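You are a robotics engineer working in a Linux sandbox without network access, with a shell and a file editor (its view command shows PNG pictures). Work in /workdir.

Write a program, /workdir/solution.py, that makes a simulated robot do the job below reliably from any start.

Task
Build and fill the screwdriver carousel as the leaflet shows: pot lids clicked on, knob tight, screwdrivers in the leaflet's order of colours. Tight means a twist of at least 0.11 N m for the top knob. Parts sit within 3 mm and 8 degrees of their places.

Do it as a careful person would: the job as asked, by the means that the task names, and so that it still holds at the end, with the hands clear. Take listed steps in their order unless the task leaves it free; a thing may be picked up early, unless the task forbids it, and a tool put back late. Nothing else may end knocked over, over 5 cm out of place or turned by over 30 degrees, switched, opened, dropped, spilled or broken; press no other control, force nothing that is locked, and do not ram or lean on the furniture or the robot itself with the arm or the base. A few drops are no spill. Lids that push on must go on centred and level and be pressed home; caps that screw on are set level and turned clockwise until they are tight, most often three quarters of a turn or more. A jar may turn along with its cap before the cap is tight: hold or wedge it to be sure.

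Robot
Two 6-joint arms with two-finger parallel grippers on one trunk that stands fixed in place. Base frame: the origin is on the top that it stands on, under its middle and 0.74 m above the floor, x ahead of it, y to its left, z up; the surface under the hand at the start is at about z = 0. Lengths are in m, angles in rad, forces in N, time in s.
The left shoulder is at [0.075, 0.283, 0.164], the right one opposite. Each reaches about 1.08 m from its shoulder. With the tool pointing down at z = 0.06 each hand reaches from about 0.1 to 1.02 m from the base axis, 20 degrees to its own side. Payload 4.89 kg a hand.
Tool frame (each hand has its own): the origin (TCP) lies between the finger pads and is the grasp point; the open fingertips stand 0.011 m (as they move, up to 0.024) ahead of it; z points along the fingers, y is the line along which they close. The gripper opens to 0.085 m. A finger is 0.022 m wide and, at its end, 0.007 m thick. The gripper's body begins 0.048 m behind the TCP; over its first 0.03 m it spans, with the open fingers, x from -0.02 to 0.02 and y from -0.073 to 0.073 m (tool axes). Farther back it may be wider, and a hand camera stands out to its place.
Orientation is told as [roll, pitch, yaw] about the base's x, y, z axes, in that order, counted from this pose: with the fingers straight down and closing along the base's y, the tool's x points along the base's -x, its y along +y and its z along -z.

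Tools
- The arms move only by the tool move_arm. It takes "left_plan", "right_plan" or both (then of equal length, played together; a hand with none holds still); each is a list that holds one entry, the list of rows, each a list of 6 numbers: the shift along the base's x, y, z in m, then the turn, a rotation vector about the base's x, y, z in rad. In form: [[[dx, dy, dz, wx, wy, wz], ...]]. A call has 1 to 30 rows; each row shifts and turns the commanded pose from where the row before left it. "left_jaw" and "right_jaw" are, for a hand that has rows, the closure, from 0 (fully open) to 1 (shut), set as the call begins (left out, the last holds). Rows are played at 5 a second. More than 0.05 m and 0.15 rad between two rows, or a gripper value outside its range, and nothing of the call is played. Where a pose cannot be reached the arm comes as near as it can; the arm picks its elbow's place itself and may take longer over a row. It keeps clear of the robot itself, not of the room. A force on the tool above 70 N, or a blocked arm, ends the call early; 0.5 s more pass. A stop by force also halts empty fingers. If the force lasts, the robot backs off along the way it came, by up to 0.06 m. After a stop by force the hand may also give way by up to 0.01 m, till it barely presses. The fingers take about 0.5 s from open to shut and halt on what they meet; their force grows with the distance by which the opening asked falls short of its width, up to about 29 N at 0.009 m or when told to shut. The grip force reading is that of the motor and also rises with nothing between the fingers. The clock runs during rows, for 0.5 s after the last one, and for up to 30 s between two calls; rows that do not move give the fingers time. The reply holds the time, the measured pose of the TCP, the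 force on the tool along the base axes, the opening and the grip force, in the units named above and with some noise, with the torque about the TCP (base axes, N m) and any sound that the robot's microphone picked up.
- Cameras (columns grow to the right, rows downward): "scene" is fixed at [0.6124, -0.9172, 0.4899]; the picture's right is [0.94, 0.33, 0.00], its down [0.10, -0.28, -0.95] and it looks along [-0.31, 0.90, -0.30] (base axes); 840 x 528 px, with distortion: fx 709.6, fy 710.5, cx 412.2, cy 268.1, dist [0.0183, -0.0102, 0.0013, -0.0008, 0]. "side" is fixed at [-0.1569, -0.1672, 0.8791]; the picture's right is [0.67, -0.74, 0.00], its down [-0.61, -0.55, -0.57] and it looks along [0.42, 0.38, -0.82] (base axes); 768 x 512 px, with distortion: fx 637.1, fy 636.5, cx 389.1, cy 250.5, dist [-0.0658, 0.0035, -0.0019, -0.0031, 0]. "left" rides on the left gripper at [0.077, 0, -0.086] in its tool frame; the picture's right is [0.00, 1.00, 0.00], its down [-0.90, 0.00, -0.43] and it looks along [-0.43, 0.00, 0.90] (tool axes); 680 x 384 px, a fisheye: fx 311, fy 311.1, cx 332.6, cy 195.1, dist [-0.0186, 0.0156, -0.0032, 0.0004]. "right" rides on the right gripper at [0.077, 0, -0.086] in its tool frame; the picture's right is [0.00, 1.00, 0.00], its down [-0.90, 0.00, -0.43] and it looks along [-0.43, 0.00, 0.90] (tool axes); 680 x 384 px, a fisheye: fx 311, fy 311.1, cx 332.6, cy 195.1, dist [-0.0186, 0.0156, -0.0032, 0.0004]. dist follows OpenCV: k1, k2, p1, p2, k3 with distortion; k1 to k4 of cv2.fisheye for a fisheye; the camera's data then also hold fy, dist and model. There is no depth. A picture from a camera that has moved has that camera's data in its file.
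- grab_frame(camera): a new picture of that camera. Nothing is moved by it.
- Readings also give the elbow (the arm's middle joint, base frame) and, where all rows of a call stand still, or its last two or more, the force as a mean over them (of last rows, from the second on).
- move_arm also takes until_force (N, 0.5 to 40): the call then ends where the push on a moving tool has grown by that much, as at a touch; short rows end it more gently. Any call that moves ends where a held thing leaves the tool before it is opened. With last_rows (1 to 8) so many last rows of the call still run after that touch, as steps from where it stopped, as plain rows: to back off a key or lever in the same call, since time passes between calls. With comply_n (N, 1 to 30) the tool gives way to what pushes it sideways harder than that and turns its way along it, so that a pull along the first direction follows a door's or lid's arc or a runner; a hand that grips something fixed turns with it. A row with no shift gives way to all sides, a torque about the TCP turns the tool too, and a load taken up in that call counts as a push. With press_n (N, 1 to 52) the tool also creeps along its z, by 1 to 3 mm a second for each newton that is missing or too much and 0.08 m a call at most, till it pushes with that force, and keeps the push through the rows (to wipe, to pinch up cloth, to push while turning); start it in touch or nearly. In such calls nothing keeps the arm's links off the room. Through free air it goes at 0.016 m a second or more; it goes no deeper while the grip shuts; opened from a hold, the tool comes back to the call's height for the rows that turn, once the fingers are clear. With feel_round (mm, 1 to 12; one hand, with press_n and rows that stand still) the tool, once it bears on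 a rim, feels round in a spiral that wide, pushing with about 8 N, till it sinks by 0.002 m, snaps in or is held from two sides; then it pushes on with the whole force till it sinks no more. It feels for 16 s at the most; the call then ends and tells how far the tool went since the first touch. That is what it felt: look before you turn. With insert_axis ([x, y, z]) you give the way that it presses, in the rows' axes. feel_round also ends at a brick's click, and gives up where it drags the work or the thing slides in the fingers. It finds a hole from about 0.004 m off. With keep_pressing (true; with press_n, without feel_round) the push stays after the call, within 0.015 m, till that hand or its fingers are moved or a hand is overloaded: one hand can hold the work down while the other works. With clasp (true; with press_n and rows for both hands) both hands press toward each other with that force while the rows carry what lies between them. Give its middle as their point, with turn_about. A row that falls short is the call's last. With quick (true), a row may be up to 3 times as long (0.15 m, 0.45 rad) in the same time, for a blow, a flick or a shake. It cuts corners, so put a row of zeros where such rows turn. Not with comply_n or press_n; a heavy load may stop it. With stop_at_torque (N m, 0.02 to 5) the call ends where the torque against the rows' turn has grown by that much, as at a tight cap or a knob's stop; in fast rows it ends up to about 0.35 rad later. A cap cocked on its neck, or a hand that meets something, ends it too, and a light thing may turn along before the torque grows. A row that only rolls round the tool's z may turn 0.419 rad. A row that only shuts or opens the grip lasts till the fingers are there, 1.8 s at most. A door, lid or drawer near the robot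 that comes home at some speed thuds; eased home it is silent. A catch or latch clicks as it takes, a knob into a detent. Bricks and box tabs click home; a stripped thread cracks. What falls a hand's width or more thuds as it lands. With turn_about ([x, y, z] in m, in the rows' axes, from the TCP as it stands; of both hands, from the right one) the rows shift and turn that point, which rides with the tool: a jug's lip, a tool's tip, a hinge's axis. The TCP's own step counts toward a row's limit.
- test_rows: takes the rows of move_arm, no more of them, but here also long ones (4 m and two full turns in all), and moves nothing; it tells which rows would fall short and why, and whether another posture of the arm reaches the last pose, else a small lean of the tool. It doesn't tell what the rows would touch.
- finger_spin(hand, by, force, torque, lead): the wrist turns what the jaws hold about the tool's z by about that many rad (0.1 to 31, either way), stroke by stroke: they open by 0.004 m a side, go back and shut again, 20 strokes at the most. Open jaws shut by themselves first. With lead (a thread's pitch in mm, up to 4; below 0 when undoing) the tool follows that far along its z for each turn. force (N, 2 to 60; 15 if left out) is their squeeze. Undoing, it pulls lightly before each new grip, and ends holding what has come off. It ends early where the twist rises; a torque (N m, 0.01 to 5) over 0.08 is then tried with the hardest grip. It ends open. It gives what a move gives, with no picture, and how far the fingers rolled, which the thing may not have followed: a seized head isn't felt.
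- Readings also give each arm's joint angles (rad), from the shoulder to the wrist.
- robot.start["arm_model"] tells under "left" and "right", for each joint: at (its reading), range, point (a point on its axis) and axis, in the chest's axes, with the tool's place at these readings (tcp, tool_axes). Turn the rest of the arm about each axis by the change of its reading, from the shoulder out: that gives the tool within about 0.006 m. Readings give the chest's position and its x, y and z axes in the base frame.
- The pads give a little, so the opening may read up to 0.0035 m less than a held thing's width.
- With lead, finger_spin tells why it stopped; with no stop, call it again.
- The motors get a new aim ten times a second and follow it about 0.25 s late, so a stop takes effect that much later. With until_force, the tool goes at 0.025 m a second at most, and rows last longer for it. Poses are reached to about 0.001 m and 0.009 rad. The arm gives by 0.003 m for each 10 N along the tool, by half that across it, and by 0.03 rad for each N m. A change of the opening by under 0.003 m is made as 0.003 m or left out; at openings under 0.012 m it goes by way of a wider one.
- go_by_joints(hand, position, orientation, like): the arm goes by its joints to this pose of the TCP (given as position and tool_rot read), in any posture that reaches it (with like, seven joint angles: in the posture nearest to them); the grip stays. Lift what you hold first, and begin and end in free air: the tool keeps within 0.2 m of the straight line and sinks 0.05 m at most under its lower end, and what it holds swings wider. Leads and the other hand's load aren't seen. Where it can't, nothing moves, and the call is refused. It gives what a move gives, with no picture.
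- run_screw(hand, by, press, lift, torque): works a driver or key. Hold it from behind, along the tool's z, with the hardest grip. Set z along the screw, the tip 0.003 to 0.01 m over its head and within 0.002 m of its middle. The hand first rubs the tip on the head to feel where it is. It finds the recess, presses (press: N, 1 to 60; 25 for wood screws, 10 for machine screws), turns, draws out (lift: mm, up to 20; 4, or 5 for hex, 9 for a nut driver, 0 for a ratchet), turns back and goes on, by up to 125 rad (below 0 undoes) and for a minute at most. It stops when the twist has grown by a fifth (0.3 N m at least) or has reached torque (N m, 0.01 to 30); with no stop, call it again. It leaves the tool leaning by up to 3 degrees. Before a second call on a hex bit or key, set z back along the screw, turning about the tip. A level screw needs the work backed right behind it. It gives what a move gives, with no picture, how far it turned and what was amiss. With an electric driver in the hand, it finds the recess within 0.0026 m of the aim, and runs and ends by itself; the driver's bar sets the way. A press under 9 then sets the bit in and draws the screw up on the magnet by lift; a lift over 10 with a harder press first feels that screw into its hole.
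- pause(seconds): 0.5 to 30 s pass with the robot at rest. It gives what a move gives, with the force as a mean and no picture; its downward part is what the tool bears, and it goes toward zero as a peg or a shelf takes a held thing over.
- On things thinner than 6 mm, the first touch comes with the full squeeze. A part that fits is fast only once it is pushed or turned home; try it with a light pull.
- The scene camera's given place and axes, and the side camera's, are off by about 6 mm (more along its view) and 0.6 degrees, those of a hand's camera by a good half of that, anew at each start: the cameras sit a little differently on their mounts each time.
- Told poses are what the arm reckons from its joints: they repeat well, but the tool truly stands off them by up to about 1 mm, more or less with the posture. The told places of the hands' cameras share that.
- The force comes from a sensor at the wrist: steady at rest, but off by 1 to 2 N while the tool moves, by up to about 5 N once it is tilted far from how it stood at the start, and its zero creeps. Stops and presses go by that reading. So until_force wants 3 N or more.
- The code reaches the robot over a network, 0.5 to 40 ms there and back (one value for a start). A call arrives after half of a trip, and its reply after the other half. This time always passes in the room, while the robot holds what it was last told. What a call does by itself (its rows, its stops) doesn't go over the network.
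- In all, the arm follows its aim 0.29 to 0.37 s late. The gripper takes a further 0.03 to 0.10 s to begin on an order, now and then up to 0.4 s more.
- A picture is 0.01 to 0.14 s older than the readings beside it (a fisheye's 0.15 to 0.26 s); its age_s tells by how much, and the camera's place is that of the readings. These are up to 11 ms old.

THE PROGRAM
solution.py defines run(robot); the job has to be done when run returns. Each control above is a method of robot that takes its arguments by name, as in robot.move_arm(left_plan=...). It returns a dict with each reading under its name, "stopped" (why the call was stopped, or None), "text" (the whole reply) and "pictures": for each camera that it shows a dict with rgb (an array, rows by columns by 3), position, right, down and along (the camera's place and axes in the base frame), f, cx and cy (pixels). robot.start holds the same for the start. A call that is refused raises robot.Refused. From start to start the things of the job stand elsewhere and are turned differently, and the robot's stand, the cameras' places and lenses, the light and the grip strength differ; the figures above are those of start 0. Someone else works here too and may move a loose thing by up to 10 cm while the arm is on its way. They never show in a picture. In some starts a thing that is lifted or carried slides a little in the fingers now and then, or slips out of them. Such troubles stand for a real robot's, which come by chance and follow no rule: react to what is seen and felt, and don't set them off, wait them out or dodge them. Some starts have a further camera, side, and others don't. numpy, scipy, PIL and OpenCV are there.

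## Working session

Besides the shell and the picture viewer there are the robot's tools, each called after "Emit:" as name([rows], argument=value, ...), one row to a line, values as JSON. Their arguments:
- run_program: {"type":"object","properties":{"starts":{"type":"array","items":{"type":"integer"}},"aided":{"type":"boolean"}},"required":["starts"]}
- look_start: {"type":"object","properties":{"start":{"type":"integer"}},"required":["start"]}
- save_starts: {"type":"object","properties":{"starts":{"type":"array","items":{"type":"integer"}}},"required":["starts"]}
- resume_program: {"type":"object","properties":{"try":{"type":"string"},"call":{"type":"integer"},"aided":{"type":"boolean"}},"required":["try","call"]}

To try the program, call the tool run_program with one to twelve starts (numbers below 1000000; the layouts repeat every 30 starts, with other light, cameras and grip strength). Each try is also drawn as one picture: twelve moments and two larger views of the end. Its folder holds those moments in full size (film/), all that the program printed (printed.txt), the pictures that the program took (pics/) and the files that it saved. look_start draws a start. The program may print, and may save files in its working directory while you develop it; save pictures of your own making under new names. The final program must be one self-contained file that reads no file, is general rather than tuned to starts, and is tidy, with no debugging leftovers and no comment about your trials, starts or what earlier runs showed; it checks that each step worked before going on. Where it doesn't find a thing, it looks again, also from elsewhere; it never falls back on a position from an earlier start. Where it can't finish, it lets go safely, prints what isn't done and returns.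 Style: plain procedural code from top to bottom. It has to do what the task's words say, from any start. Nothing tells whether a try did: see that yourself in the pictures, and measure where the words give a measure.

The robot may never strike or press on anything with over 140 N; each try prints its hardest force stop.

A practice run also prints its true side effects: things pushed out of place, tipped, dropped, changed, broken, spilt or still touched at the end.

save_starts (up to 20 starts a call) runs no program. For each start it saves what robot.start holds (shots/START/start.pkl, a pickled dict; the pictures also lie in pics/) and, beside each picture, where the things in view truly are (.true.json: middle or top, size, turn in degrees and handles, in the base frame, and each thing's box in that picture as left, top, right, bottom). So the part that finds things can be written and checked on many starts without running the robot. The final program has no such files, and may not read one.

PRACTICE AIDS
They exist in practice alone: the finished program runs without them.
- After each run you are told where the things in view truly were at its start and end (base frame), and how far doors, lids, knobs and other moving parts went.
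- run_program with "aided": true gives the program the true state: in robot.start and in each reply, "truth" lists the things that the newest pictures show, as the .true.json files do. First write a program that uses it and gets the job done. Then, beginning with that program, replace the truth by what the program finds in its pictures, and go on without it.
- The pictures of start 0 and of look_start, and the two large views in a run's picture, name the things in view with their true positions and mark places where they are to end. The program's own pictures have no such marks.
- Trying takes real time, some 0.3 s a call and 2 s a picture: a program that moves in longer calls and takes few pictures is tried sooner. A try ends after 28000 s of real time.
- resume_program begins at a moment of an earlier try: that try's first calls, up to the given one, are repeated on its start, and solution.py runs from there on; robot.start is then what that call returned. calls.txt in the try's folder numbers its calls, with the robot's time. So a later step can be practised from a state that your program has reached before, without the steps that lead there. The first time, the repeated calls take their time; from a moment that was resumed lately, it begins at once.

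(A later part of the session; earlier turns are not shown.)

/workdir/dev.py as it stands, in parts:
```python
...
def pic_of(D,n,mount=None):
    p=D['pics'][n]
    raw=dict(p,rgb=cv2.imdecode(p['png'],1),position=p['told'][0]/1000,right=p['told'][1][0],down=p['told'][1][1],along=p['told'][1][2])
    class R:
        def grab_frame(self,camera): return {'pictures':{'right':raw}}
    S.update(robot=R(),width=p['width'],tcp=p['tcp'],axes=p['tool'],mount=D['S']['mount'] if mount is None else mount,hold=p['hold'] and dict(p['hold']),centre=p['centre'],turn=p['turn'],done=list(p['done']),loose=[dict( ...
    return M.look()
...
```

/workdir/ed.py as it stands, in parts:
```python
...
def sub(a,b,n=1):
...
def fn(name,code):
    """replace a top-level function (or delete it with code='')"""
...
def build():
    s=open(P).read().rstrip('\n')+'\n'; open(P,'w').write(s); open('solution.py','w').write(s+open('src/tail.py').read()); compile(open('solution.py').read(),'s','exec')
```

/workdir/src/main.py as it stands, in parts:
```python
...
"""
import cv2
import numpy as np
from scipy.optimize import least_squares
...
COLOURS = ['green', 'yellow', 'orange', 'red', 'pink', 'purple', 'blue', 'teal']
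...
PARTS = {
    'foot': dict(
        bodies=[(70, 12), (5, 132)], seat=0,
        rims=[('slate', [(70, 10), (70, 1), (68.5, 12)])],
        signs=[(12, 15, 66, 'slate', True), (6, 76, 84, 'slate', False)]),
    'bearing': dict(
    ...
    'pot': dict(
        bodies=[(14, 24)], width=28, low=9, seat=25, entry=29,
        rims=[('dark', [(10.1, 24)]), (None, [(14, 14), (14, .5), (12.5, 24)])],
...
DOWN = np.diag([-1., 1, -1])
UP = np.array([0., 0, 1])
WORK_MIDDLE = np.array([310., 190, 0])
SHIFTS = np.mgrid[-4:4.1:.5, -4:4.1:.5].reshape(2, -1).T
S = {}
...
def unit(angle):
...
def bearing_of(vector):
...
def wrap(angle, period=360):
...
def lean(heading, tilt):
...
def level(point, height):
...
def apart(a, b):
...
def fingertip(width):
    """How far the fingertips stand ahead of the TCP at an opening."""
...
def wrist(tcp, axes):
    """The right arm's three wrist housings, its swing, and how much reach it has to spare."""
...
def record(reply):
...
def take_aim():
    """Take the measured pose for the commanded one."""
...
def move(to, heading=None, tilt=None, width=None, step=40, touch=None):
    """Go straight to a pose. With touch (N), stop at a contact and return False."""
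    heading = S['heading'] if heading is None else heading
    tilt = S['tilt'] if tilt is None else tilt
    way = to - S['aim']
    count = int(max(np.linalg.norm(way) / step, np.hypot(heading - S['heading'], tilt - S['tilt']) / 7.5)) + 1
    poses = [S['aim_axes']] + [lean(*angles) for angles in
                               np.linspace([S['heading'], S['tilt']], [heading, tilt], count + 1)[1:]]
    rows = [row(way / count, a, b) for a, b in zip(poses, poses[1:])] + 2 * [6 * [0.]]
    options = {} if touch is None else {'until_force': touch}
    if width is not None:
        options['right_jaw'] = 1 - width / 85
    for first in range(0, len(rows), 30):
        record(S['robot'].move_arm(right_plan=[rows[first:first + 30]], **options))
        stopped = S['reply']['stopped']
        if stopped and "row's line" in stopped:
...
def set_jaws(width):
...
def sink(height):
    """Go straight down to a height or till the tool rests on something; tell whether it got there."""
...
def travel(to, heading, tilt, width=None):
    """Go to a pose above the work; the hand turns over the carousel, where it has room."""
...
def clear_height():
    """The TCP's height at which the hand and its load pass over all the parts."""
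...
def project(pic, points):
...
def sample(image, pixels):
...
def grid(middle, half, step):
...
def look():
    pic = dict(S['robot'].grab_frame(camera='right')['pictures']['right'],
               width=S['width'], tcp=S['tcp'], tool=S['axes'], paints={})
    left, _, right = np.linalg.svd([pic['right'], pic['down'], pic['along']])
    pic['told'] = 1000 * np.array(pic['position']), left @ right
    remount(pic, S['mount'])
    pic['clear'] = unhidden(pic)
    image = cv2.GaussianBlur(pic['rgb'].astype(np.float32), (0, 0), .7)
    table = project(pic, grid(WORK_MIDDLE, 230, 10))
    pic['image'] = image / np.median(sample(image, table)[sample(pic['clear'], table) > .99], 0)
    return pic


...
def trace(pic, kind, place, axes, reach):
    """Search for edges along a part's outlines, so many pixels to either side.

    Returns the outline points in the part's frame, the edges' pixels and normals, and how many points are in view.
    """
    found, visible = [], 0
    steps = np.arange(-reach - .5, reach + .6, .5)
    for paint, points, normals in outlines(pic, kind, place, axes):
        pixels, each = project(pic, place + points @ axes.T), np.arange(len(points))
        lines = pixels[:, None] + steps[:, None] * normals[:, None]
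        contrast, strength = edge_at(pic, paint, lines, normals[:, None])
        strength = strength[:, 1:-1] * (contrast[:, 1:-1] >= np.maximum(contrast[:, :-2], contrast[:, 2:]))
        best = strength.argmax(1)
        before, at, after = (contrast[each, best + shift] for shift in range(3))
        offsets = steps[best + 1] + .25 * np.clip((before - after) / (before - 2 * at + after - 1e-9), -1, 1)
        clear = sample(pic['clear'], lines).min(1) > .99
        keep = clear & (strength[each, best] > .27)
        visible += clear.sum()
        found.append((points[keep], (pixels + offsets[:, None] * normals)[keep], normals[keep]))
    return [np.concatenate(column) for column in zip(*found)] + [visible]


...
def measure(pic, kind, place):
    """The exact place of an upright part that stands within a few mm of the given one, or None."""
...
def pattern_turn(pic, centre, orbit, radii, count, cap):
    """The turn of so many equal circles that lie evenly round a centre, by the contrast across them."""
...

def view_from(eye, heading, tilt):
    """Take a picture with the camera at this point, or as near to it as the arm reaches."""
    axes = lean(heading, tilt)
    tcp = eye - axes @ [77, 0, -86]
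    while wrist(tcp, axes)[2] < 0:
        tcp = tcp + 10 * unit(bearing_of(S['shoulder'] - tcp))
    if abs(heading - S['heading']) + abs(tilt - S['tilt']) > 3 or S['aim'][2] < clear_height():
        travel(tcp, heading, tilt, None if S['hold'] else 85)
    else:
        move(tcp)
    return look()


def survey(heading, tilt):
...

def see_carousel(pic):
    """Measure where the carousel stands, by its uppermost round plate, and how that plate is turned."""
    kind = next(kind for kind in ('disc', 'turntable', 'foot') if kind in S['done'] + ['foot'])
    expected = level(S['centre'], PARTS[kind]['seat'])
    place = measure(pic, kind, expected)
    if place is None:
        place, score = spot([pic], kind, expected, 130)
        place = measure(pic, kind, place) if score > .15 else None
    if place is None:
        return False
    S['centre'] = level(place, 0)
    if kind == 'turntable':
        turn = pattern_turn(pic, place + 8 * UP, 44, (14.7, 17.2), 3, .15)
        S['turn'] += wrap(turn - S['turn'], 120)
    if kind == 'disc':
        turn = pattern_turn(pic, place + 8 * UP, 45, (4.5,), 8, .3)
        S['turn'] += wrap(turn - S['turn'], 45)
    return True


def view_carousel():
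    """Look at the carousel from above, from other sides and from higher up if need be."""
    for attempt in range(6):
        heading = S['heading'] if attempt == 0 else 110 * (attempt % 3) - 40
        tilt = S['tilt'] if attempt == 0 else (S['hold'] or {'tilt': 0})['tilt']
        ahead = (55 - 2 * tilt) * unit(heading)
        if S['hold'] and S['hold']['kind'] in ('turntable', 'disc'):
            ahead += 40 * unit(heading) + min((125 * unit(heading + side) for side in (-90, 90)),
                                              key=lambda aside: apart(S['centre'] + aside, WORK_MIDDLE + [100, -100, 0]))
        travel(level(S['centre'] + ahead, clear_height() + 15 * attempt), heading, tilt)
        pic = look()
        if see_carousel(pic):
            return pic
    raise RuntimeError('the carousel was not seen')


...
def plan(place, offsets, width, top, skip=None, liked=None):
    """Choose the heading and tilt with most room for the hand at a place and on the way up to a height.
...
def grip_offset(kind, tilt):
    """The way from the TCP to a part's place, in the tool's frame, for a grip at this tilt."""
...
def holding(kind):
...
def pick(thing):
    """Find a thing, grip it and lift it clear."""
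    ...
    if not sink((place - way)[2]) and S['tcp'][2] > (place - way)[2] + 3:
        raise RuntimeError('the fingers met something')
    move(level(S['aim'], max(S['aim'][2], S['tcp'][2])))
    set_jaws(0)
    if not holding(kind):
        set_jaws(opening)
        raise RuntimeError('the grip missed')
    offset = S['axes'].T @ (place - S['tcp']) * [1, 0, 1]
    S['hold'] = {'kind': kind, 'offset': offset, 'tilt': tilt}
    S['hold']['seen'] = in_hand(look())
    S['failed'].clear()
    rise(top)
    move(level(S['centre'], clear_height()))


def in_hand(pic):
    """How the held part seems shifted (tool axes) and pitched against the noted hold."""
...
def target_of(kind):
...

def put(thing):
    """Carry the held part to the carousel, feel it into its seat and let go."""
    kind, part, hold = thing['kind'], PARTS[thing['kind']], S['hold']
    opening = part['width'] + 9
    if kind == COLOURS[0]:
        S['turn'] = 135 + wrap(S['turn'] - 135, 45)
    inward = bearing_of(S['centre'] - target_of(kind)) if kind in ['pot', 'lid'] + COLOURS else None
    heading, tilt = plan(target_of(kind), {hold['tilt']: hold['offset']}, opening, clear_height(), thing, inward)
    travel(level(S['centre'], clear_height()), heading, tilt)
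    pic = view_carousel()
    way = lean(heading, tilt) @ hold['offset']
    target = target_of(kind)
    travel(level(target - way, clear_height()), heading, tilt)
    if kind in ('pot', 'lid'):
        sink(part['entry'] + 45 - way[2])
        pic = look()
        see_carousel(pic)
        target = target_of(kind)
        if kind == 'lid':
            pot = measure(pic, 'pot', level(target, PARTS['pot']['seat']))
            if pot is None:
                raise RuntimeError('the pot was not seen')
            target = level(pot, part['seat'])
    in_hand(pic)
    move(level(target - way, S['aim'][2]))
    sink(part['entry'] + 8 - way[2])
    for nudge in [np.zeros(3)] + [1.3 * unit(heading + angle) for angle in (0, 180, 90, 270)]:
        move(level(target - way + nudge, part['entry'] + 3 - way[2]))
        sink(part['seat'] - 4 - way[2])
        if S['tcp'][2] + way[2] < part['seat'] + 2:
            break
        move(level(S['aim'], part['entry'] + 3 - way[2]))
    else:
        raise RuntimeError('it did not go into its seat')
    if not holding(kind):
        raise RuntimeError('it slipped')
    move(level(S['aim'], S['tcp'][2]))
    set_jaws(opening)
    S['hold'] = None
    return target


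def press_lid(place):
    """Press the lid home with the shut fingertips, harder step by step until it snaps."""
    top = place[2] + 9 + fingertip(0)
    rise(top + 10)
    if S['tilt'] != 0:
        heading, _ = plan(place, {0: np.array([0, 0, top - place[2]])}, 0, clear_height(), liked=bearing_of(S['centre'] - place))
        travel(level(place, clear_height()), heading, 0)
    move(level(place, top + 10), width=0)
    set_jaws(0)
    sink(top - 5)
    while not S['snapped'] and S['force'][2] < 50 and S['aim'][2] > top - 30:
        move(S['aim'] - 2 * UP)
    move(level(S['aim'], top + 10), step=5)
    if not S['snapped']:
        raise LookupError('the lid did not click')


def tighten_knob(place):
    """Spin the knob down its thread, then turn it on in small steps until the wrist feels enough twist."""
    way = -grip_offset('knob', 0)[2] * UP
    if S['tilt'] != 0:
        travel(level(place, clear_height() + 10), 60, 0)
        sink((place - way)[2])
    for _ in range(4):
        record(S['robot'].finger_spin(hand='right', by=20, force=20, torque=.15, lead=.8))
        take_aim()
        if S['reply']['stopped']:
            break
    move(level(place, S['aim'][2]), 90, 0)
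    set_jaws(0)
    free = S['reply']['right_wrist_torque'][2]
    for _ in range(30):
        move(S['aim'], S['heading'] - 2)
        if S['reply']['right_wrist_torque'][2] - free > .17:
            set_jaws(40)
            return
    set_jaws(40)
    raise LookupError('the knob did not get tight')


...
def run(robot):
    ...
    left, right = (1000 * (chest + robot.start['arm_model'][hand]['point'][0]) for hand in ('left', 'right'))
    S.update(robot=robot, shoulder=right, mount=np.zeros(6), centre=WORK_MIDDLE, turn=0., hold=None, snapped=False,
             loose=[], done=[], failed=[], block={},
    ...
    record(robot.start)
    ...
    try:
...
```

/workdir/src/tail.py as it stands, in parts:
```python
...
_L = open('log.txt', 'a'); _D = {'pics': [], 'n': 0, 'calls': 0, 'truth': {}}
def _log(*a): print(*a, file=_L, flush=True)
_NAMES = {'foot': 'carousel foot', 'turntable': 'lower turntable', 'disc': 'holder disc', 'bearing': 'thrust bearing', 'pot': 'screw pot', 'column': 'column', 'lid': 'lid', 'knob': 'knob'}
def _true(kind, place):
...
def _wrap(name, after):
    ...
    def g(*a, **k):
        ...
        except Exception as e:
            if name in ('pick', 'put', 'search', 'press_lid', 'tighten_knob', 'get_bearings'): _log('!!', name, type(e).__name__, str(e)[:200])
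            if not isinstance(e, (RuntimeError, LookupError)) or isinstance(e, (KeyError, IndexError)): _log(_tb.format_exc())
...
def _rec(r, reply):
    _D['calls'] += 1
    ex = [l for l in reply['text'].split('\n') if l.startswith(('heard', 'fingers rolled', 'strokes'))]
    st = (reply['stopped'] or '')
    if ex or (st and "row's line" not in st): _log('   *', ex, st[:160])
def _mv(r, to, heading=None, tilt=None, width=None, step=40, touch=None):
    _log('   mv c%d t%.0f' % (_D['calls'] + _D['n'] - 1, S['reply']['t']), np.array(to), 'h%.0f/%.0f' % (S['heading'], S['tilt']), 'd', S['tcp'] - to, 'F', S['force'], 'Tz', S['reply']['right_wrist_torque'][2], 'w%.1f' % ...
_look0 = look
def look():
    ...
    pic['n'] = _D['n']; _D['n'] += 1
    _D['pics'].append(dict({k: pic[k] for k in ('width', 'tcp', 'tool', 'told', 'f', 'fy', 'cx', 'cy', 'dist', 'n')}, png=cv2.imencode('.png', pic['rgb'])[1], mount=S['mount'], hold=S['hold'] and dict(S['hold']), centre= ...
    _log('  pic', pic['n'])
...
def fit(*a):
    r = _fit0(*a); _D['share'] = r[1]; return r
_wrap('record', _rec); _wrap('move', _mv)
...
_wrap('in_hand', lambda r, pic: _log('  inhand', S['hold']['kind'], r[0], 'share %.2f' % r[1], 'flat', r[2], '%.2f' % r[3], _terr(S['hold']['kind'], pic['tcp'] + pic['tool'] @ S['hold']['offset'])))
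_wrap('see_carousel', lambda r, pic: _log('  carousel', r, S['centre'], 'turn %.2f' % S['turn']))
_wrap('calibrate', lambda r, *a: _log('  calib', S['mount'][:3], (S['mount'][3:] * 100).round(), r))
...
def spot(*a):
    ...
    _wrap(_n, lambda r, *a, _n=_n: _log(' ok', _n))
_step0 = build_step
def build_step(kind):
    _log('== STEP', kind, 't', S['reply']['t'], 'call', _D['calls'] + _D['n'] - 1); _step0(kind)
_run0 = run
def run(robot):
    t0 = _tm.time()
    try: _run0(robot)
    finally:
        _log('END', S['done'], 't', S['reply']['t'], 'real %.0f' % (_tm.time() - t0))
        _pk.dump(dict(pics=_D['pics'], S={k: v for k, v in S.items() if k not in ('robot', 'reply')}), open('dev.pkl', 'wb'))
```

```bash
cd /workdir; python3 - <<'E'
from ed import *
sub('''    table = project(pic, grid(WORK_MIDDLE, 230, 10))
    pic['image'] = image / np.median(sample(image, table)[sample(pic['clear'], table) > .99], 0)
    return pic
''','''    pixels = project(pic, grid(WORK_MIDDLE, 230, 10))
    colours = sample(image, pixels)[sample(pic['clear'], pixels) > .99] + 1
    table = np.median(colours, 0) if S['table'] is None else S['table']
    for _ in range(3):
        alike = (np.ptp(np.log(colours / table), axis=1) < .09) & (colours[:, 1] > .6 * table[1])
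        table = np.median(colours[alike], 0) if alike.sum() > 60 else table
    if S['table'] is None:
        S['table'] = table
    pic['image'] = image / table
    return pic
''')
sub("S.update(robot=robot, shoulder=right, mount=np.zeros(6),","S.update(robot=robot, shoulder=right, mount=np.zeros(6), table=None, step=None,")
sub('''    way = to - S['aim']
    count''','''    way = to - S['aim']
    if width is None and np.linalg.norm(way) + abs(heading - S['heading']) + abs(tilt - S['tilt']) < .25:
        return True
    count''')
fn('view_from','''
def view_from(eye, heading, tilt):
    """Take a picture with the camera at this point, or as near to it as the arm reaches."""
    axes = lean(heading, tilt)
    tcp = eye - axes @ [77, 0, -86]
    while wrist(tcp, axes)[2] < 0:
        tcp = tcp + 10 * unit(bearing_of(S['shoulder'] - tcp))
    while min(apart(tcp, post) - post[2] for post in S['fixed']) < 100:
        tcp = tcp + 10 * unit(bearing_of(WORK_MIDDLE - tcp))
    with suppress(RuntimeError):
        travel(tcp, heading, tilt, None if S['hold'] else 85)
    return look()
''')
sub("import cv2\n","from contextlib import suppress\n\nimport cv2\n")
fn('see_carousel','''
def see_carousel(pic):
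    """Measure where the carousel stands, by its uppermost round plate, and how that plate is turned."""
    fitted = ['foot'] + S['done'] + ([] if S['hold'] else [S['step']])
    plates = [kind for kind in ('disc', 'turntable', 'foot') if kind in fitted]
    plates = plates[:2] if plates[0] == S['step'] else plates[:1]
    for moved, kind in product((False, True), plates):
        place, score = level(S['centre'], PARTS[kind]['seat']), 1
        if moved:
            place, score = spot([pic], kind, place, 130)
        place = measure(pic, kind, place) if score > .15 else None
        if place is not None:
            break
    else:
        return False
    S['centre'] = level(place, 0)
    if kind == 'turntable':
        S['turn'] += wrap(pattern_turn(pic, place + 8 * UP, 44, (14.7, 17.2), 3, .15) - S['turn'], 120)
    if kind == 'disc':
        S['turn'] += wrap(pattern_turn(pic, place + 8 * UP, 45, (4.5,), 8, .3) - S['turn'], 45)
    return True
''')
sub("from contextlib import suppress\n","from contextlib import suppress\nfrom itertools import product\n")
fn('view_carousel','''
def view_carousel():
    """Look at the carousel from above; if need be from higher up and from other sides."""
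    heading, tilt = S['heading'], S['tilt'] if S['hold'] else np.clip(S['tilt'], 0, 10)
    for height, heading in ((0, heading), (60, heading), (60, 70), (60, 180), (60, -40)):
        ahead = (55 - 2 * tilt) * unit(heading)
        if S['hold'] and S['step'] in ('turntable', 'disc'):
            ahead += min((120 * unit(heading + side) for side in (-90, 90)), key=lambda aside: aside[1] - aside[0])
        travel(level(S['centre'] + ahead, clear_height() + height), heading, tilt)
        pic = look()
        if see_carousel(pic):
            return pic
    raise RuntimeError('the carousel was not seen')
''')
fn('in_hand','''
def see_hold(pic):
    """Measure how the part lies in the fingers, where it may have slid; tell whether it was seen."""
    hold = S['hold']
    upright = lean(0, hold['tilt']).T
    arm = (PARTS[S['step']]['low'] + 8) * UP

    def pose(values):
        shift, pitch = np.split(np.r_[values, 0, 0][:4], [3])
        axes = upright @ Rotation.from_euler('y', pitch[0], degrees=True).as_matrix()
        offset = hold['offset'] + upright @ (shift + arm) - axes @ arm
        return pic['tcp'] + pic['tool'] @ offset, pic['tool'] @ axes

    values, share = fit(pic, S['step'], pose, SHIFTS, [2, 2])
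    if hold['seen'] and (abs(values[0]) > .9 or share < .8 * hold['seen']):
        values, share = fit(pic, S['step'], pose, SLIDES, [1.5, 1, 4, 2])
        hold['tilt'] += values[3] * (share > .4)
    if share > .4:
        hold['offset'] = pic['tool'].T @ (pose(values)[0] - pic['tcp'])
        hold['seen'] = hold['seen'] or share
    return share > .4
''')
sub("S = {}\n","SLIDES = np.mgrid[-4.5:4.6:.75, -.7:.8:.7, -11:2.1:1, -8:8.1:2].reshape(4, -1).T\nS = {}\n")
sub('''    S['hold'] = {'kind': kind, 'offset': offset, 'tilt': tilt}
    S['hold']['seen'] = in_hand(look())
''','''    S['hold'] = {'offset': offset, 'tilt': tilt, 'seen': None}
    if not see_hold(look()):
        S['hold']['seen'] = .5
''')
fn('put','''
def put(thing):
    """Carry the held part to the carousel, feel it into its seat and let go."""
    kind, part, hold = thing['kind'], PARTS[thing['kind']], S['hold']
    opening = part['width'] + 9
    if kind == COLOURS[0]:
        S['turn'] = 135 + wrap(S['turn'] - 135, 45)
    inward = bearing_of(S['centre'] - target_of(kind)) if kind in ['pot', 'lid'] + COLOURS else None
    heading, tilt = plan(target_of(kind), {hold['tilt']: hold['offset']}, opening, clear_height(), thing, inward)
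    travel(level(S['centre'], clear_height()), heading, tilt)
    see_hold(view_carousel())
    target = target_of(kind)

    def tcp_for(place):
        return place - lean(heading, hold['tilt']) @ hold['offset']

    def height():
        return (S['tcp'] + S['axes'] @ hold['offset'])[2]

    travel(level(tcp_for(target), clear_height()), heading, hold['tilt'])
    if kind in ('pot', 'lid'):
        sink(tcp_for(level(target, part['entry'] + 45))[2])
        pic = look()
        see_hold(pic)
        see_carousel(pic)
        target = target_of(kind)
        if kind == 'lid':
            pot = measure(pic, 'pot', level(target, PARTS['pot']['seat']))
            if pot is None:
                raise RuntimeError('the pot was not seen')
            target = level(pot, part['seat'])
        move(level(tcp_for(target), S['aim'][2]), tilt=hold['tilt'])
    for nudge in [0 * UP] + [1.3 * unit(heading + angle) for angle in (0, 180, 90, 270)]:
        sink(tcp_for(target - 4 * UP)[2])
        if height() > part['seat'] + 2:
            see_hold(look())
        if height() < max(part['seat'] + 2, min(part['seat'] + 10, part['entry'] - 15)):
            break
        above = tcp_for(level(target + nudge, part['entry'] + 4))
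        move(level(S['aim'], max(above[2], S['tcp'][2] + 3)), step=15)
        move(level(above, S['aim'][2]), tilt=hold['tilt'])
    else:
        raise RuntimeError('it did not go into its seat')
    move(level(S['aim'], S['tcp'][2]))
    set_jaws(opening)
    S['hold'] = None
''')
fn('build_step','''
def build_step(kind):
    """Put one part in its place, trying again after any trouble."""
    thing = next(thing for thing in S['loose'] if thing['kind'] == kind)
    S.update(step=kind, failed=[], snapped=False)
    reason = 'it does not sit in its place'
    for _ in range(10):
        try:
            if not S['hold']:
                pick(thing)
            put(thing)
        except RuntimeError as trouble:
            reason = trouble
            if holding(kind):
                continue
            if not S['hold']:
                continue
            S['hold'] = None
        place = measure(view_carousel(), kind, target_of(kind))
        if place is not None and apart(place, target_of(kind)) < 3:
            break
    else:
        raise LookupError(reason)
    S['loose'] = [other for other in S['loose'] if other is not thing]
    if kind == 'lid':
        press_lid(place)
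    if kind == 'knob':
        tighten_knob(place)
    S['done'].append(kind)
''')
fn('press_lid','''
def press_lid(place):
    """Press the lid home with the shut fingertips, harder step by step until it snaps."""
    top = 9 + fingertip(0)
    heading, _ = plan(place, {0: top * UP}, 0, clear_height(), liked=S['heading'])
    travel(level(place, clear_height()), heading, 0, 0)
    sink(place[2] + top - 5)
    while not S['snapped'] and S['force'][2] < 50 and S['aim'][2] > place[2] + top - 30:
        move(S['aim'] - 2 * UP)
    move(level(S['aim'], place[2] + top + 10), step=5)
    if not S['snapped']:
        raise LookupError('the lid did not click')
''')
fn('tighten_knob','''
def tighten_knob(place):
    """Spin the knob down its thread, then turn it on in small steps until the wrist feels enough twist."""
    grip = place - lean(0, 0) @ grip_offset('knob', 0)
    travel(level(grip, clear_height()), S['heading'], 0, 40)
    sink(grip[2])
    for _ in range(4):
        record(S['robot'].finger_spin(hand='right', by=20, force=20, torque=.15, lead=.8))
        take_aim()
        if S['reply']['stopped']:
            break
    move(level(place, S['aim'][2]), 90, 0)
    free = S['reply']['right_wrist_torque'][2]
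    set_jaws(0)
    twists = [0]
    while len(twists) < 30 and min(twists[-2:]) < .16:
        move(S['aim'], S['heading'] - 1.5)
        twists.append(S['reply']['right_wrist_torque'][2] - free)
    set_jaws(40)
    if min(twists[-2:]) < .16:
        raise LookupError('the knob did not get tight')
''')
sub("width=28, low=9, seat=25","width=28, low=6, seat=25")
sub("/ (before - 2 * at + after - 1e-9), -1, 1)","/ np.minimum(before - 2 * at + after, -1e-6), -1, 1)")
s=open('src/tail.py').read()
import re
s=re.sub(r"_wrap\('in_hand'.*\n","""_wrap('see_hold', lambda r, pic: _log('  hold', r, _D['fits'][-2:] if len(_D['fits'][-1][0]) == 4 else _D['fits'][-1], 'tilt %.1f' % S['hold']['tilt'], _held()))
def _held():
    if not S.get('hold'): return ''
    p = S['tcp'] + S['axes'] @ S['hold']['offset']; t = _true(S['step'], p)
    if t is None: return ''
    e = lean(S['heading'], 0) @ DOWN; d = e.T @ (np.r_[t['centre'][:2], t['foot_top_z'][0]] * 1e3 - p)
    return 'HELD %s tilt %s' % (d, t.get('tilt')) if np.linalg.norm(d) < 40 else 'HELD gone'
""",s)
s=s.replace("_D['share'] = r[1]; return r","_D['share'] = r[1]; _D.setdefault('fits', []).append((str(r[0]).strip('[]').split(), round(float(r[1]), 2))); return r")
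s=s.replace("'' if r else 'TOUCH')","'' if r else 'TOUCH', _held())")
s=s.replace("    _D['calls'] += 1\n","    _D['calls'] += 1\n    if reply.get('truth'): _D['last'] = reply['truth'] if isinstance(reply['truth'], list) else reply['truth'].get('things', [])\n")
s=s.replace("done=list(S['done']),","done=list(S['done']), step=S['step'],")
s=s.replace("_log(*a): print(*a, file=_L, flush=True)","_log(*a): print(' '.join(map(str, a)).replace(\"'\", ''), file=_L, flush=True)")
open('src/tail.py','w').write(s)
s=open('dev.py').read().replace("done=list(p['done']),","done=list(p['done']),step=p.get('step'),"); open('dev.py','w').write(s)
build()
E
```

```text
(no output)
```

Emit:
run_program(starts=[0,1,2], aided=true)

```text
start 0: the program ran to its end; ended at 761 s after 472 calls; force stops 0; side effects: none; picture: runs/016_start0/film.png
truly, at the start (base frame, m): carousel foot middle [0.284, 0.112, 0.066], turned -91.0 degrees; thrust bearing middle [0.257, 0.428, 0.005], turned -68.0 degrees; lower turntable middle [0.45, 0.08, 0.013], turned -98.0 degrees; screw pot middle [0.204, 0.001, 0.012], turned -152.0 degrees; screw pot middle [0.124, 0.148, 0.012], turned 164.0 degrees; screw pot middle [0.338, -0.02, 0.012], turned 102.0 degrees; column middle [0.395, 0.209, 0.025], turned -65.0 degrees; holder disc middle [0.416, 0.356, 0.01], turned 137.0 degrees; red screwdriver middle [0.236, 0.311, 0.06], turned -94.0 degrees; orange screwdriver middle [0.189, 0.272, 0.06], turned -94.0 degrees; yellow screwdriver middle [0.229, 0.227, 0.06], turned -94.0 degrees; green screwdriver middle [0.195, 0.356, 0.06], turned -94.0 degrees; teal screwdriver middle [0.239, 0.352, 0.06], turned -94.0 degrees; blue screwdriver middle [0.192, 0.314, 0.06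], turned -94.0 degrees; purple screwdriver middle [0.232, 0.269, 0.06], turned -94.0 degrees; pink screwdriver middle [0.185, 0.23, 0.06], turned -94.0 degrees
truly, at the end (base frame, m): carousel foot middle [0.284, 0.112, 0.066], turned -91.0 degrees; thrust bearing middle [0.285, 0.112, 0.017], turned -174.0 degrees; lower turntable middle [0.285, 0.112, 0.034], turned -93.0 degrees; screw pot middle [0.305, 0.073, 0.037], turned -97.0 degrees; screw pot middle [0.241, 0.114, 0.037], turned 91.0 degrees; screw pot middle [0.308, 0.149, 0.037], turned 80.0 degrees; column middle [0.37, 0.172, 0.01], turned -8.0 degrees; holder disc middle [0.416, 0.356, 0.01], turned 137.0 degrees; red screwdriver middle [0.236, 0.311, 0.06], turned -94.0 degrees; orange screwdriver middle [0.189, 0.272, 0.06], turned -94.0 degrees; yellow screwdriver middle [0.229, 0.227, 0.06], turned -94.0 degrees; green screwdriver middle [0.195, 0.356, 0.06], turned -94.0 degrees; teal screwdriver middle [0.239, 0.352, 0.06], turned -94.0 degrees; blue screwdriver middle [0.192, 0.314, 0.06], turned -94.0 degrees; purple screwdriver middle [0.232, 0.269, 0.06], turned -94.0 degrees; pink screwdriver middle [0.185, 0.23, 0.06], turned -94.0 degrees
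Not done: column, disc, knob, green, yellow, orange, red, pink, purple, blue, teal (it was not found).

start 1: the program ran to its end; ended at 721 s after 433 calls; force stops 0; side effects: none; picture: runs/016_start1/film.png
truly, at the start (base frame, m): carousel foot middle [0.286, 0.101, 0.066], turned -91.0 degrees; thrust bearing middle [0.367, 0.23, 0.005], turned 111.0 degrees; lower turntable middle [0.454, 0.075, 0.013], turned -87.0 degrees; screw pot middle [0.212, -0.026, 0.012], turned 174.0 degrees; screw pot middle [0.507, -0.046, 0.012], turned 22.0 degrees; screw pot middle [0.157, -0.033, 0.012], turned 151.0 degrees; column middle [0.332, -0.018, 0.025], turned 109.0 degrees; holder disc middle [0.462, 0.405, 0.01], turned 176.0 degrees; red screwdriver middle [0.282, 0.311, 0.06], turned -92.0 degrees; orange screwdriver middle [0.236, 0.271, 0.06], turned -92.0 degrees; yellow screwdriver middle [0.278, 0.227, 0.06], turned -92.0 degrees; green screwdriver middle [0.239, 0.355, 0.06], turned -92.0 degrees; teal screwdriver middle [0.283, 0.353, 0.06], turned -92.0 degrees; blue screwdriver middle [0.238, 0.313, 0.06], turned -92.0 degrees; purple screwdriver middle [0.28, 0.269, 0.06], turned -92.0 degrees; pink screwdriver middle [0.234, 0.229, 0.06], turned -92.0 degrees
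truly, at the end (base frame, m): carousel foot middle [0.286, 0.1, 0.066], turned -91.0 degrees; thrust bearing middle [0.286, 0.1, 0.017], turned 78.0 degrees; lower turntable middle [0.286, 0.1, 0.034], turned -68.0 degrees; screw pot middle [0.32, 0.073, 0.037], turned -85.0 degrees; screw pot middle [0.246, 0.083, 0.037], turned -113.0 degrees; screw pot middle [0.292, 0.143, 0.037], turned 12.0 degrees; column middle [0.286, 0.1, 0.072], turned -103.0 degrees; holder disc middle [0.462, 0.405, 0.01], turned 176.0 degrees; red screwdriver middle [0.282, 0.311, 0.06], turned -92.0 degrees; orange screwdriver middle [0.236, 0.271, 0.06], turned -92.0 degrees; yellow screwdriver middle [0.278, 0.227, 0.06], turned -92.0 degrees; green screwdriver middle [0.239, 0.355, 0.06], turned -92.0 degrees; teal screwdriver middle [0.283, 0.353, 0.06], turned -92.0 degrees; blue screwdriver middle [0.238, 0.313, 0.06], turned -92.0 degrees; purple screwdriver middle [0.28, 0.269, 0.06], turned -92.0 degrees; pink screwdriver middle [0.234, 0.229, 0.06], turned -92.0 degrees
Not done: column, disc, knob, green, yellow, orange, red, pink, purple, blue, teal (it was not found).

start 2: the program ran to its end; ended at 1183 s after 590 calls; force stops 0; side effects: none; picture: runs/016_start2/film.png
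truly, at the start (base frame, m): carousel foot middle [0.28, 0.115, 0.066], turned -90.0 degrees; thrust bearing middle [0.474, 0.291, 0.005], turned -73.0 degrees; lower turntable middle [0.443, 0.06, 0.013], turned -90.0 degrees; screw pot middle [0.157, 0.177, 0.012], turned 134.0 degrees; screw pot middle [0.221, -0.045, 0.012], turned 110.0 degrees; screw pot middle [0.328, -0.01, 0.012], turned 4.0 degrees; column middle [0.38, 0.18, 0.025], turned -172.0 degrees; holder disc middle [0.389, 0.398, 0.01], turned 0.0 degrees; red screwdriver middle [0.25, 0.327, 0.06], turned -116.0 degrees; orange screwdriver middle [0.192, 0.308, 0.06], turned -116.0 degrees; yellow screwdriver middle [0.213, 0.251, 0.06], turned -116.0 degrees; green screwdriver middle [0.229, 0.384, 0.06], turned -116.0 degrees; teal screwdriver middle [0.269, 0.364, 0.06], turned -116.0 degrees; blue screwdriver middle [0.211, 0.346, 0.06], turned -116.0 degrees; purple screwdriver middle [0.232, 0.289, 0.06], turned -116.0 degrees; pink screwdriver middle [0.174, 0.271, 0.06], turned -116.0 degrees
truly, at the end (base frame, m): carousel foot middle [0.28, 0.115, 0.066], turned -90.0 degrees; thrust bearing middle [0.28, 0.115, 0.017], turned -148.0 degrees; lower turntable middle [0.28, 0.115, 0.034], turned -27.0 degrees; screw pot middle [0.256, 0.151, 0.037], turned -72.0 degrees; screw pot middle [0.324, 0.118, 0.037], turned -138.0 degrees; screw pot middle [0.261, 0.077, 0.037], turned 160.0 degrees; column middle [0.28, 0.115, 0.072], turned -166.0 degrees; holder disc middle [0.28, 0.115, 0.106], turned -13.0 degrees; red screwdriver middle [0.25, 0.327, 0.06], turned -116.0 degrees; orange screwdriver middle [0.192, 0.308, 0.06], turned -116.0 degrees; yellow screwdriver middle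 [0.213, 0.251, 0.06], turned -116.0 degrees; green screwdriver middle [0.229, 0.384, 0.06], turned -116.0 degrees; teal screwdriver middle [0.269, 0.364, 0.06], turned -116.0 degrees; blue screwdriver middle [0.211, 0.346, 0.06], turned -116.0 degrees; purple screwdriver middle [0.232, 0.289, 0.06], turned -116.0 degrees; pink screwdriver middle [0.174, 0.271, 0.06], turned -116.0 degrees
Not done: green, yellow, orange, red, pink, purple, blue, teal (it was not at its place).
```

```bash
cd /workdir; tail -qn1 runs/016*/log.txt; cat > lv.sh <<'E'
# brief view of a log: no plain moves, no failed finds
grep -v -E "^   mv|^  pic|False \[|^ ok |jaws|carousel True" runs/$1*/log.txt | sed 's/ gaps \[/ /; s/  */ /g' | cut -c1-${2:-170}
E
sh lv.sh 016_start0 | sed -n '/STEP bearing/,$p' | head -110
```

```text
END [bearing, turntable, pot, pot, pot, lid, lid, lid] t 760.5 real 685
END [bearing, turntable, pot, pot, pot, lid, lid, lid] t 720.9 real 653
END [bearing, turntable, pot, pot, pot, lid, lid, lid, column, disc, knob] t 1183.3 real 1046
== STEP bearing t 56.9 call 33
 plan [256. 427. 0.] (160, 28) (-2, [240, 354, 31, 44]), (5, [240, 354, 8, 114])] vague 73 spare 2
 measure bearing [256. 428.5 0. ] -> [-0.1 -0.7 0. ] share 0.67 ERR [-1.1 -0.2] z0 0 tilt 0 yaw -68.0
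 hold True ([-0., 0.8], 0.64) tilt 28.0 HELD [-0.9 -1. 0. ] tilt 0
 plan [283.9 111.7 12. ] (55, 28) (3, [284, 112, 5, 132]), (3, [284, 112, 70, 12])] vague -57 spare 396
 measure foot [283.9 111.7 0. ] -> [0. 0.1 0. ] share 0.94 ERR [-0. -0.2] z0 0 tilt 0 yaw -91.0
 hold True [([-0.7, -0.2], 0.51), ([1.6, -0.2, -1.4, -2.3], 0.7)] tilt 25.7 HELD [-3.2 -0.2 1.2] tilt 0
 hold True [([-0.6, -0.], 0.45), ([-0.9, -0.3, 0.5, -3.1], 0.69)] tilt 22.5 HELD [-1.9 -0.3 0.8] tilt 1
 hold True ([-0.3, 0.2], 0.63) tilt 22.5 HELD [-1.5 -0.7 1.2] tilt 1
 measure foot [284. 111.8 0. ] -> [0.1 0.3 0. ] share 1.00 ERR [0.1 0.1] z0 0 tilt 0 yaw -91.0
 measure bearing [284.1 112.1 12. ] -> [-0.5 -0.3 0. ] share 0.53 ERR [-0.4 -0.2] z0 12 tilt 0 yaw -174.0
== STEP turntable t 138.0 call 69
 plan [450. 82. 0.] (40, 28) (43, [337, -20, 14, 24]), (57, [284, 112, 70, 12])] vague -62 spare 340
 measure turntable [450. 82. 0.] -> [-0.4 -1.4 0. ] share 0.86 ERR [-0.4 0.6] z0 0 tilt 0 yaw -98.0
 hold True ([0.2, 0.6], 0.89) tilt 28.0 HELD [-0.4 -0.1 -0. ] tilt 0
 plan [284.1 112.1 21. ] (55, 28) (12, [284, 112, 5, 132]), (14, [284, 112, 17, 21])] vague -49 spare 391
 measure foot [284.1 112.1 0. ] -> [ 0.2 -0.4 0. ] share 0.53 ERR [ 0.3 -0.3] z0 0 tilt 0 yaw -91.0
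 hold True [([-0.5, -0.2], 0.63), ([-0.3, -0.2, -0.6, -0.2], 0.92)] tilt 27.8 HELD [-0.7 -0.7 -0.4] tilt 1
 measure turntable [284.3 111.7 21. ] -> [-0.2 -0.3 0. ] share 0.87 ERR [-0.9 -0.6] z0 21 tilt 0 yaw -88.0
 measure turntable [284.1 111.4 21. ] -> [-0. 0. 0.] share 0.85 ERR [-0.9 -0.6] z0 21 tilt 0 yaw -88.0
== STEP pot t 182.2 call 96
 plan [203.5 1. 0. ] (55, 20) (26, [134, 1, 15, 9]), (55, [116, 55, 15, 9])] vague 24 spare 473
 measure pot [202. -0.5 0. ] -> [1.3 1.2 0. ] share 0.69 ERR [-0.7 -0.3] z0 0 tilt 0 yaw -152.0
 hold True ([0.4, 0.6], 0.62) tilt 20.0 HELD [ 0.3 -0.7 -0. ] tilt 0
 plan [307.1 73.9 25. ] (120, 20) (4, [284, 111, 68, 29]), (21, [284, 111, 70, 12])] vague -41 spare 332
 measure turntable [284.1 111.4 21. ] -> [ 0.5 -0.4 0. ] share 0.84 ERR [-0.4 -1. ] z0 21 tilt 0 yaw -88.0
 hold True ([0.5, 0.4], 0.95) tilt 20.0 HELD [ 0.1 -0.8 0.1] tilt 0
 hold True ([-0.2, -0.2], 0.9) tilt 20.0 HELD [ 0.7 -0.6 -0. ] tilt 0
 measure turntable [284.6 111. 21. ] -> [-0.5 1. 0. ] share 0.74 ERR [-0.9 0.1] z0 21 tilt 0 yaw -88.0
 measure turntable [284.1 112.1 21. ] -> [ 0.2 -0.3 0. ] share 0.89 ERR [ 0.2 -0.2] z0 21 tilt 0 yaw -85.0
 measure pot [309.6 75.8 25. ] -> [-0.4 0.2 0. ] share 0.94 ERR [-0.8 -0. ] z0 25 tilt 0 yaw -87.0
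== STEP pot t 272.6 call 164
 plan [337. -20. 0.] (-85, 30) (14, [284, 112, 5, 132]), (19, [310, 76, 14, 49])] vague 41 spare 244
 measure pot [337. -20. 0.] -> [ 0.3 -1.1 0. ] share 0.90 ERR [-0.7 -1.1] z0 0 tilt 0 yaw 102.0
 hold True ([-0.5, -0.4], 0.82) tilt 30.0 HELD [ 0.4 -0.1 0. ] tilt 0
 plan [302.6 151.7 25. ] (-100, 30) (4, [284, 112, 68, 29]), (12, [229, 226, 8, 114])] vague 154 spare 90
 measure turntable [284.2 111.8 21. ] -> [-0.3 0.8 0. ] share 0.61 ERR [-0.1 0.6] z0 21 tilt 0 yaw -85.0
 hold True ([0.1, -0.2], 0.67) tilt 30.0 HELD [ 0.3 0.9 -0.4] tilt 0
 hold True ([0.8, 0.4], 0.85) tilt 30.0 HELD [-0.4 -0.2 0.3] tilt 0
 measure turntable [283.9 112.6 21. ] -> [-0.1 -1.3 0. ] share 0.70 ERR [-0.1 -0.7] z0 21 tilt 0 yaw -85.0
 measure turntable [283.9 111.3 21. ] -> [0.3 1. 0. ] share 0.70 ERR [0.1 0.3] z0 21 tilt 0 yaw -85.0
 measure pot [302.4 152.3 25. ] -> [-0.3 -1.1 0. ] share 0.76 ERR [ 0.1 -0.8] z0 25 tilt 0 yaw 87.0
== STEP pot t 320.7 call 192
 plan [122.5 148. 0. ] (70, 0) (14, [0, 0, 30, 900]), (34, [0, 0, 66, 110])] vague 47 spare 269
 measure pot [122.5 148. 0. ] -> [0.2 0.1 0. ] share 0.88 ERR [-1.3 0.1] z0 0 tilt 0 yaw 164.0
 hold True ([0.1, 1.2], 0.64) tilt 0.0 HELD [ 0.8 -0.9 0. ] tilt 0
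 plan [240.3 108.1 25. ] (-10, 0) (3, [284, 112, 68, 29]), (10, [284, 112, 5, 132])] vague 45 spare 281
 measure turntable [284.1 112.3 21. ] -> [-0.8 -0.6 0. ] share 0.99 ERR [-0.6 -0.3] z0 21 tilt 0 yaw -85.0
 hold True ([0.1, -1.5], 0.73) tilt 0.0 HELD [-0.1 0.4 -0. ] tilt 0
 hold True ([-0.5, 0.2], 0.85) tilt 0.0 HELD [0.5 0.5 0.5] tilt 0
 measure turntable [283.4 111.7 21. ] -> [0.4 0.1 0. ] share 0.87 ERR [-0.3 -0.2] z0 21 tilt 0 yaw -85.0
 measure turntable [283.7 111.8 21. ] -> [-0.3 0.5 0. ] share 0.90 ERR [-0.5 0.3] z0 21 tilt 0 yaw -94.0
 measure pot [239.5 115. 25. ] -> [ 0.2 -0.6 0. ] share 0.86 ERR [-0.3 0.4] z0 25 tilt 0 yaw 89.0
== STEP lid t 415.4 call 259
 plan [116.5 55. 0. ] (145, 10) (12, [0, 0, 66, 110]), (20, [134, 1, 15, 9])] vague 6 spare 371
 measure lid [116.5 56.5 0. ] -> [ 0.5 -1.3 0. ] share 0.68 
 hold True ([-0.1, 0.7], 0.8) tilt 10.0 
 plan [303.1 72.9 45. ] (115, 10) (7, [303, 73, 14, 49]), (19, [283, 112, 68, 29])] vague -13 spare 317
 measure turntable [283.5 112.3 21. ] -> [ 0.2 -0.8 0. ] share 0.87 ERR [-0.3 -0.5] z0 21 tilt 0 yaw -94.0
 hold True ([0.1, 0.1], 0.7) tilt 10.0 
 hold True ([-0.6, -0.1], 0.82) tilt 10.0 
 measure turntable [283.7 111.5 21. ] -> [-0.4 0.5 0. ] share 0.78 ERR [-0.7 0. ] z0 21 tilt 0 yaw -94.0
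 measure pot [302.6 72.5 25. ] -> [ 0.3 -0. 0. ] share 0.88 ERR [-0.1 -0.5] z0 25 tilt 0 yaw -96.0
 measure turntable [283.3 112. 21. ] -> [ 0.5 -0.2 0. ] share 0.83 ERR [-0.2 -0.2] z0 21 tilt 0 yaw -93.0
 measure lid [304.1 72.8 45. ] -> [-1.3 1.4 0. ] share 0.72 
 plan [302.8 74.2 45. ] (115, 0) (5, [304, 73, 14, 49]), (20, [284, 112, 5, 132])] vague 25 spare 288
 * [heard: snap] 
== STEP lid t 480.1 call 297
 plan [134.5 1. 0. ] (55, 0) (10, [0, 0, 66, 110]), (26, [160, -66, 15, 9])] vague 16 spare 393
 measure lid [134.5 1. 0. ] -> None share 0.00 
 find lid True [160. 95.5 0. ] 0.99 3
!! pick RuntimeError it was not at its place
 plan [160. 95.5 0. ] (80, 0) (15, [240, 114, 14, 49]), (20, [284, 112, 68, 29])] vague 47 spare 311
 measure lid [160. 95.5 0. ] -> [-0.4 -0.7 0. ] share 0.70 
 hold True ([-0., 0.3], 0.68) tilt 0.0 
 plan [307.4 148.9 45. ] (-100, 0) (7, [307, 149, 14, 49]), (17, [284, 112, 5, 132])] vague 87 spare 226
 measure turntable [283.8 111.8 21. ] -> [0.5 0.7 0. ] share 0.71 ERR [0.3 0.6] z0 21 tilt 0 yaw -92.0
 hold True [([0.9, -0.4], 0.75), ([1.2, -0.4, -0.8, -2.8], 0.91)] tilt -2.8 
 hold True ([0., -0.], 0.72) tilt -2.8 
 measure turntable [284.3 112.6 21. ] -> [-0.2 -0.2 0. ] share 0.80 ERR [0. 0.4] z0 21 tilt 0 yaw -92.0
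 measure pot [306.8 150. 25. ] -> [ 0. -0.3 0. ] share 0.68 ERR [-0.1 0.8] z0 25 tilt 0 yaw 81.0
 measure turntable [284. 112.4 21. ] -> [-0. -0.8 0. ] share 0.86 ERR [-0. -0.4] z0 21 tilt 0 yaw -91.0
 measure lid [306.8 149.2 45. ] -> [-0.1 -0.3 0. ] share 0.51 
 plan [306.7 149. 45. ] (-100, 0) (5, [307, 149, 14, 49]), (18, [284, 112, 5, 132])] vague 91 spare 225
 * [heard: snap] 
== STEP lid t 580.0 call 352
 plan [160. -66.5 0. ] (55, 0) (38, [0, 0, 66, 110]), (74, [0, 0, 30, 900])] vague 17 spare 440
 measure lid [160. -65. 0.] -> [-0.5 -0.7 0. ] share 0.73 
 hold True ([-0.3, 0.4], 0.72) tilt 0.0 
 plan [240. 112.6 45. ] (0, 0) (7, [240, 113, 14, 49]), (19, [284, 112, 68, 29])] vague 57 spare 279
 measure turntable [284. 111.6 21. ] -> [-0.6 -0.1 0. ] share 0.81 ERR [-0.7 -0.5] z0 21 tilt 0 yaw -92.0
 hold True ([-0.2, -0.1], 0.85) tilt 0.0 
 hold True ([0., -0.2], 0.81) tilt 0.0 
 measure turntable [283.3 111.5 21. ] -> [ 0.3 -0.2 0. ] share 0.90 ERR [-0.3 -0.6] z0 21 tilt 0 yaw -92.0
 measure pot [239.8 114.4 25. ] -> [-0.1 -1.1 0. ] share 0.76 ERR [-0.3 -0.7] z0 25 tilt 0 yaw 91.0
 measure turntable [283.7 111.4 21. ] -> [0.4 0.7 0. ] share 0.79 ERR [-0.9 0.1] z0 21 tilt 0 yaw -92.0
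 measure lid [240.1 113.2 45. ] -> [1.2 0.5 0. ] share 0.70 
 plan [241.3 113.7 45. ] (0, 0) (5, [240, 113, 14, 49]), (21, [284, 112, 5, 132])] vague 62 spare 276
 * [heard: snap] 
== STEP column t 646.5 call 390
 plan [394. 208. 0.] (50, 0) (40, [284, 112, 5, 132]), (65, [284, 112, 68, 29])] vague 107 spare 138
 measure column [394. 208. 0.] -> [-0.1 -0.3 0. ] share 0.69 ERR [-1.1 -1.3] z0 0 tilt 0 yaw -65.0
 hold True ([0.7, 0.5], 0.61) tilt 0.0 HELD [ 1. -0.7 -0. ] tilt 0
 * [] stopped in row 4 (right hand): the held thing left the tool; the commanded pose is now the measured one
!! pick RuntimeError stopped in row 4 (right hand): the held thing left the tool; the commanded pose is now the measured one
 measure turntable [284.1 112.1 21. ] -> [ 0.2 -0.6 0. ] share 0.81 ERR [-0.8 -0.6] z0 21 tilt 0 yaw -93.0
 measure column [284.2 111.4 47. ] -> [-3.5 -3.6 0. ] share 0.52 ERR [-89.3 -64.1] z0 -4 tilt 90 yaw -8.0
 plan [393.9 207.7 0. ] (50, 0) (40, [284, 111, 5, 132]), (65, [284, 111, 68, 29])] vague 108 spare 139
 measure column [393.9 207.7 0. ] -> None share 0.00 
 find column False None 0.11 3
```

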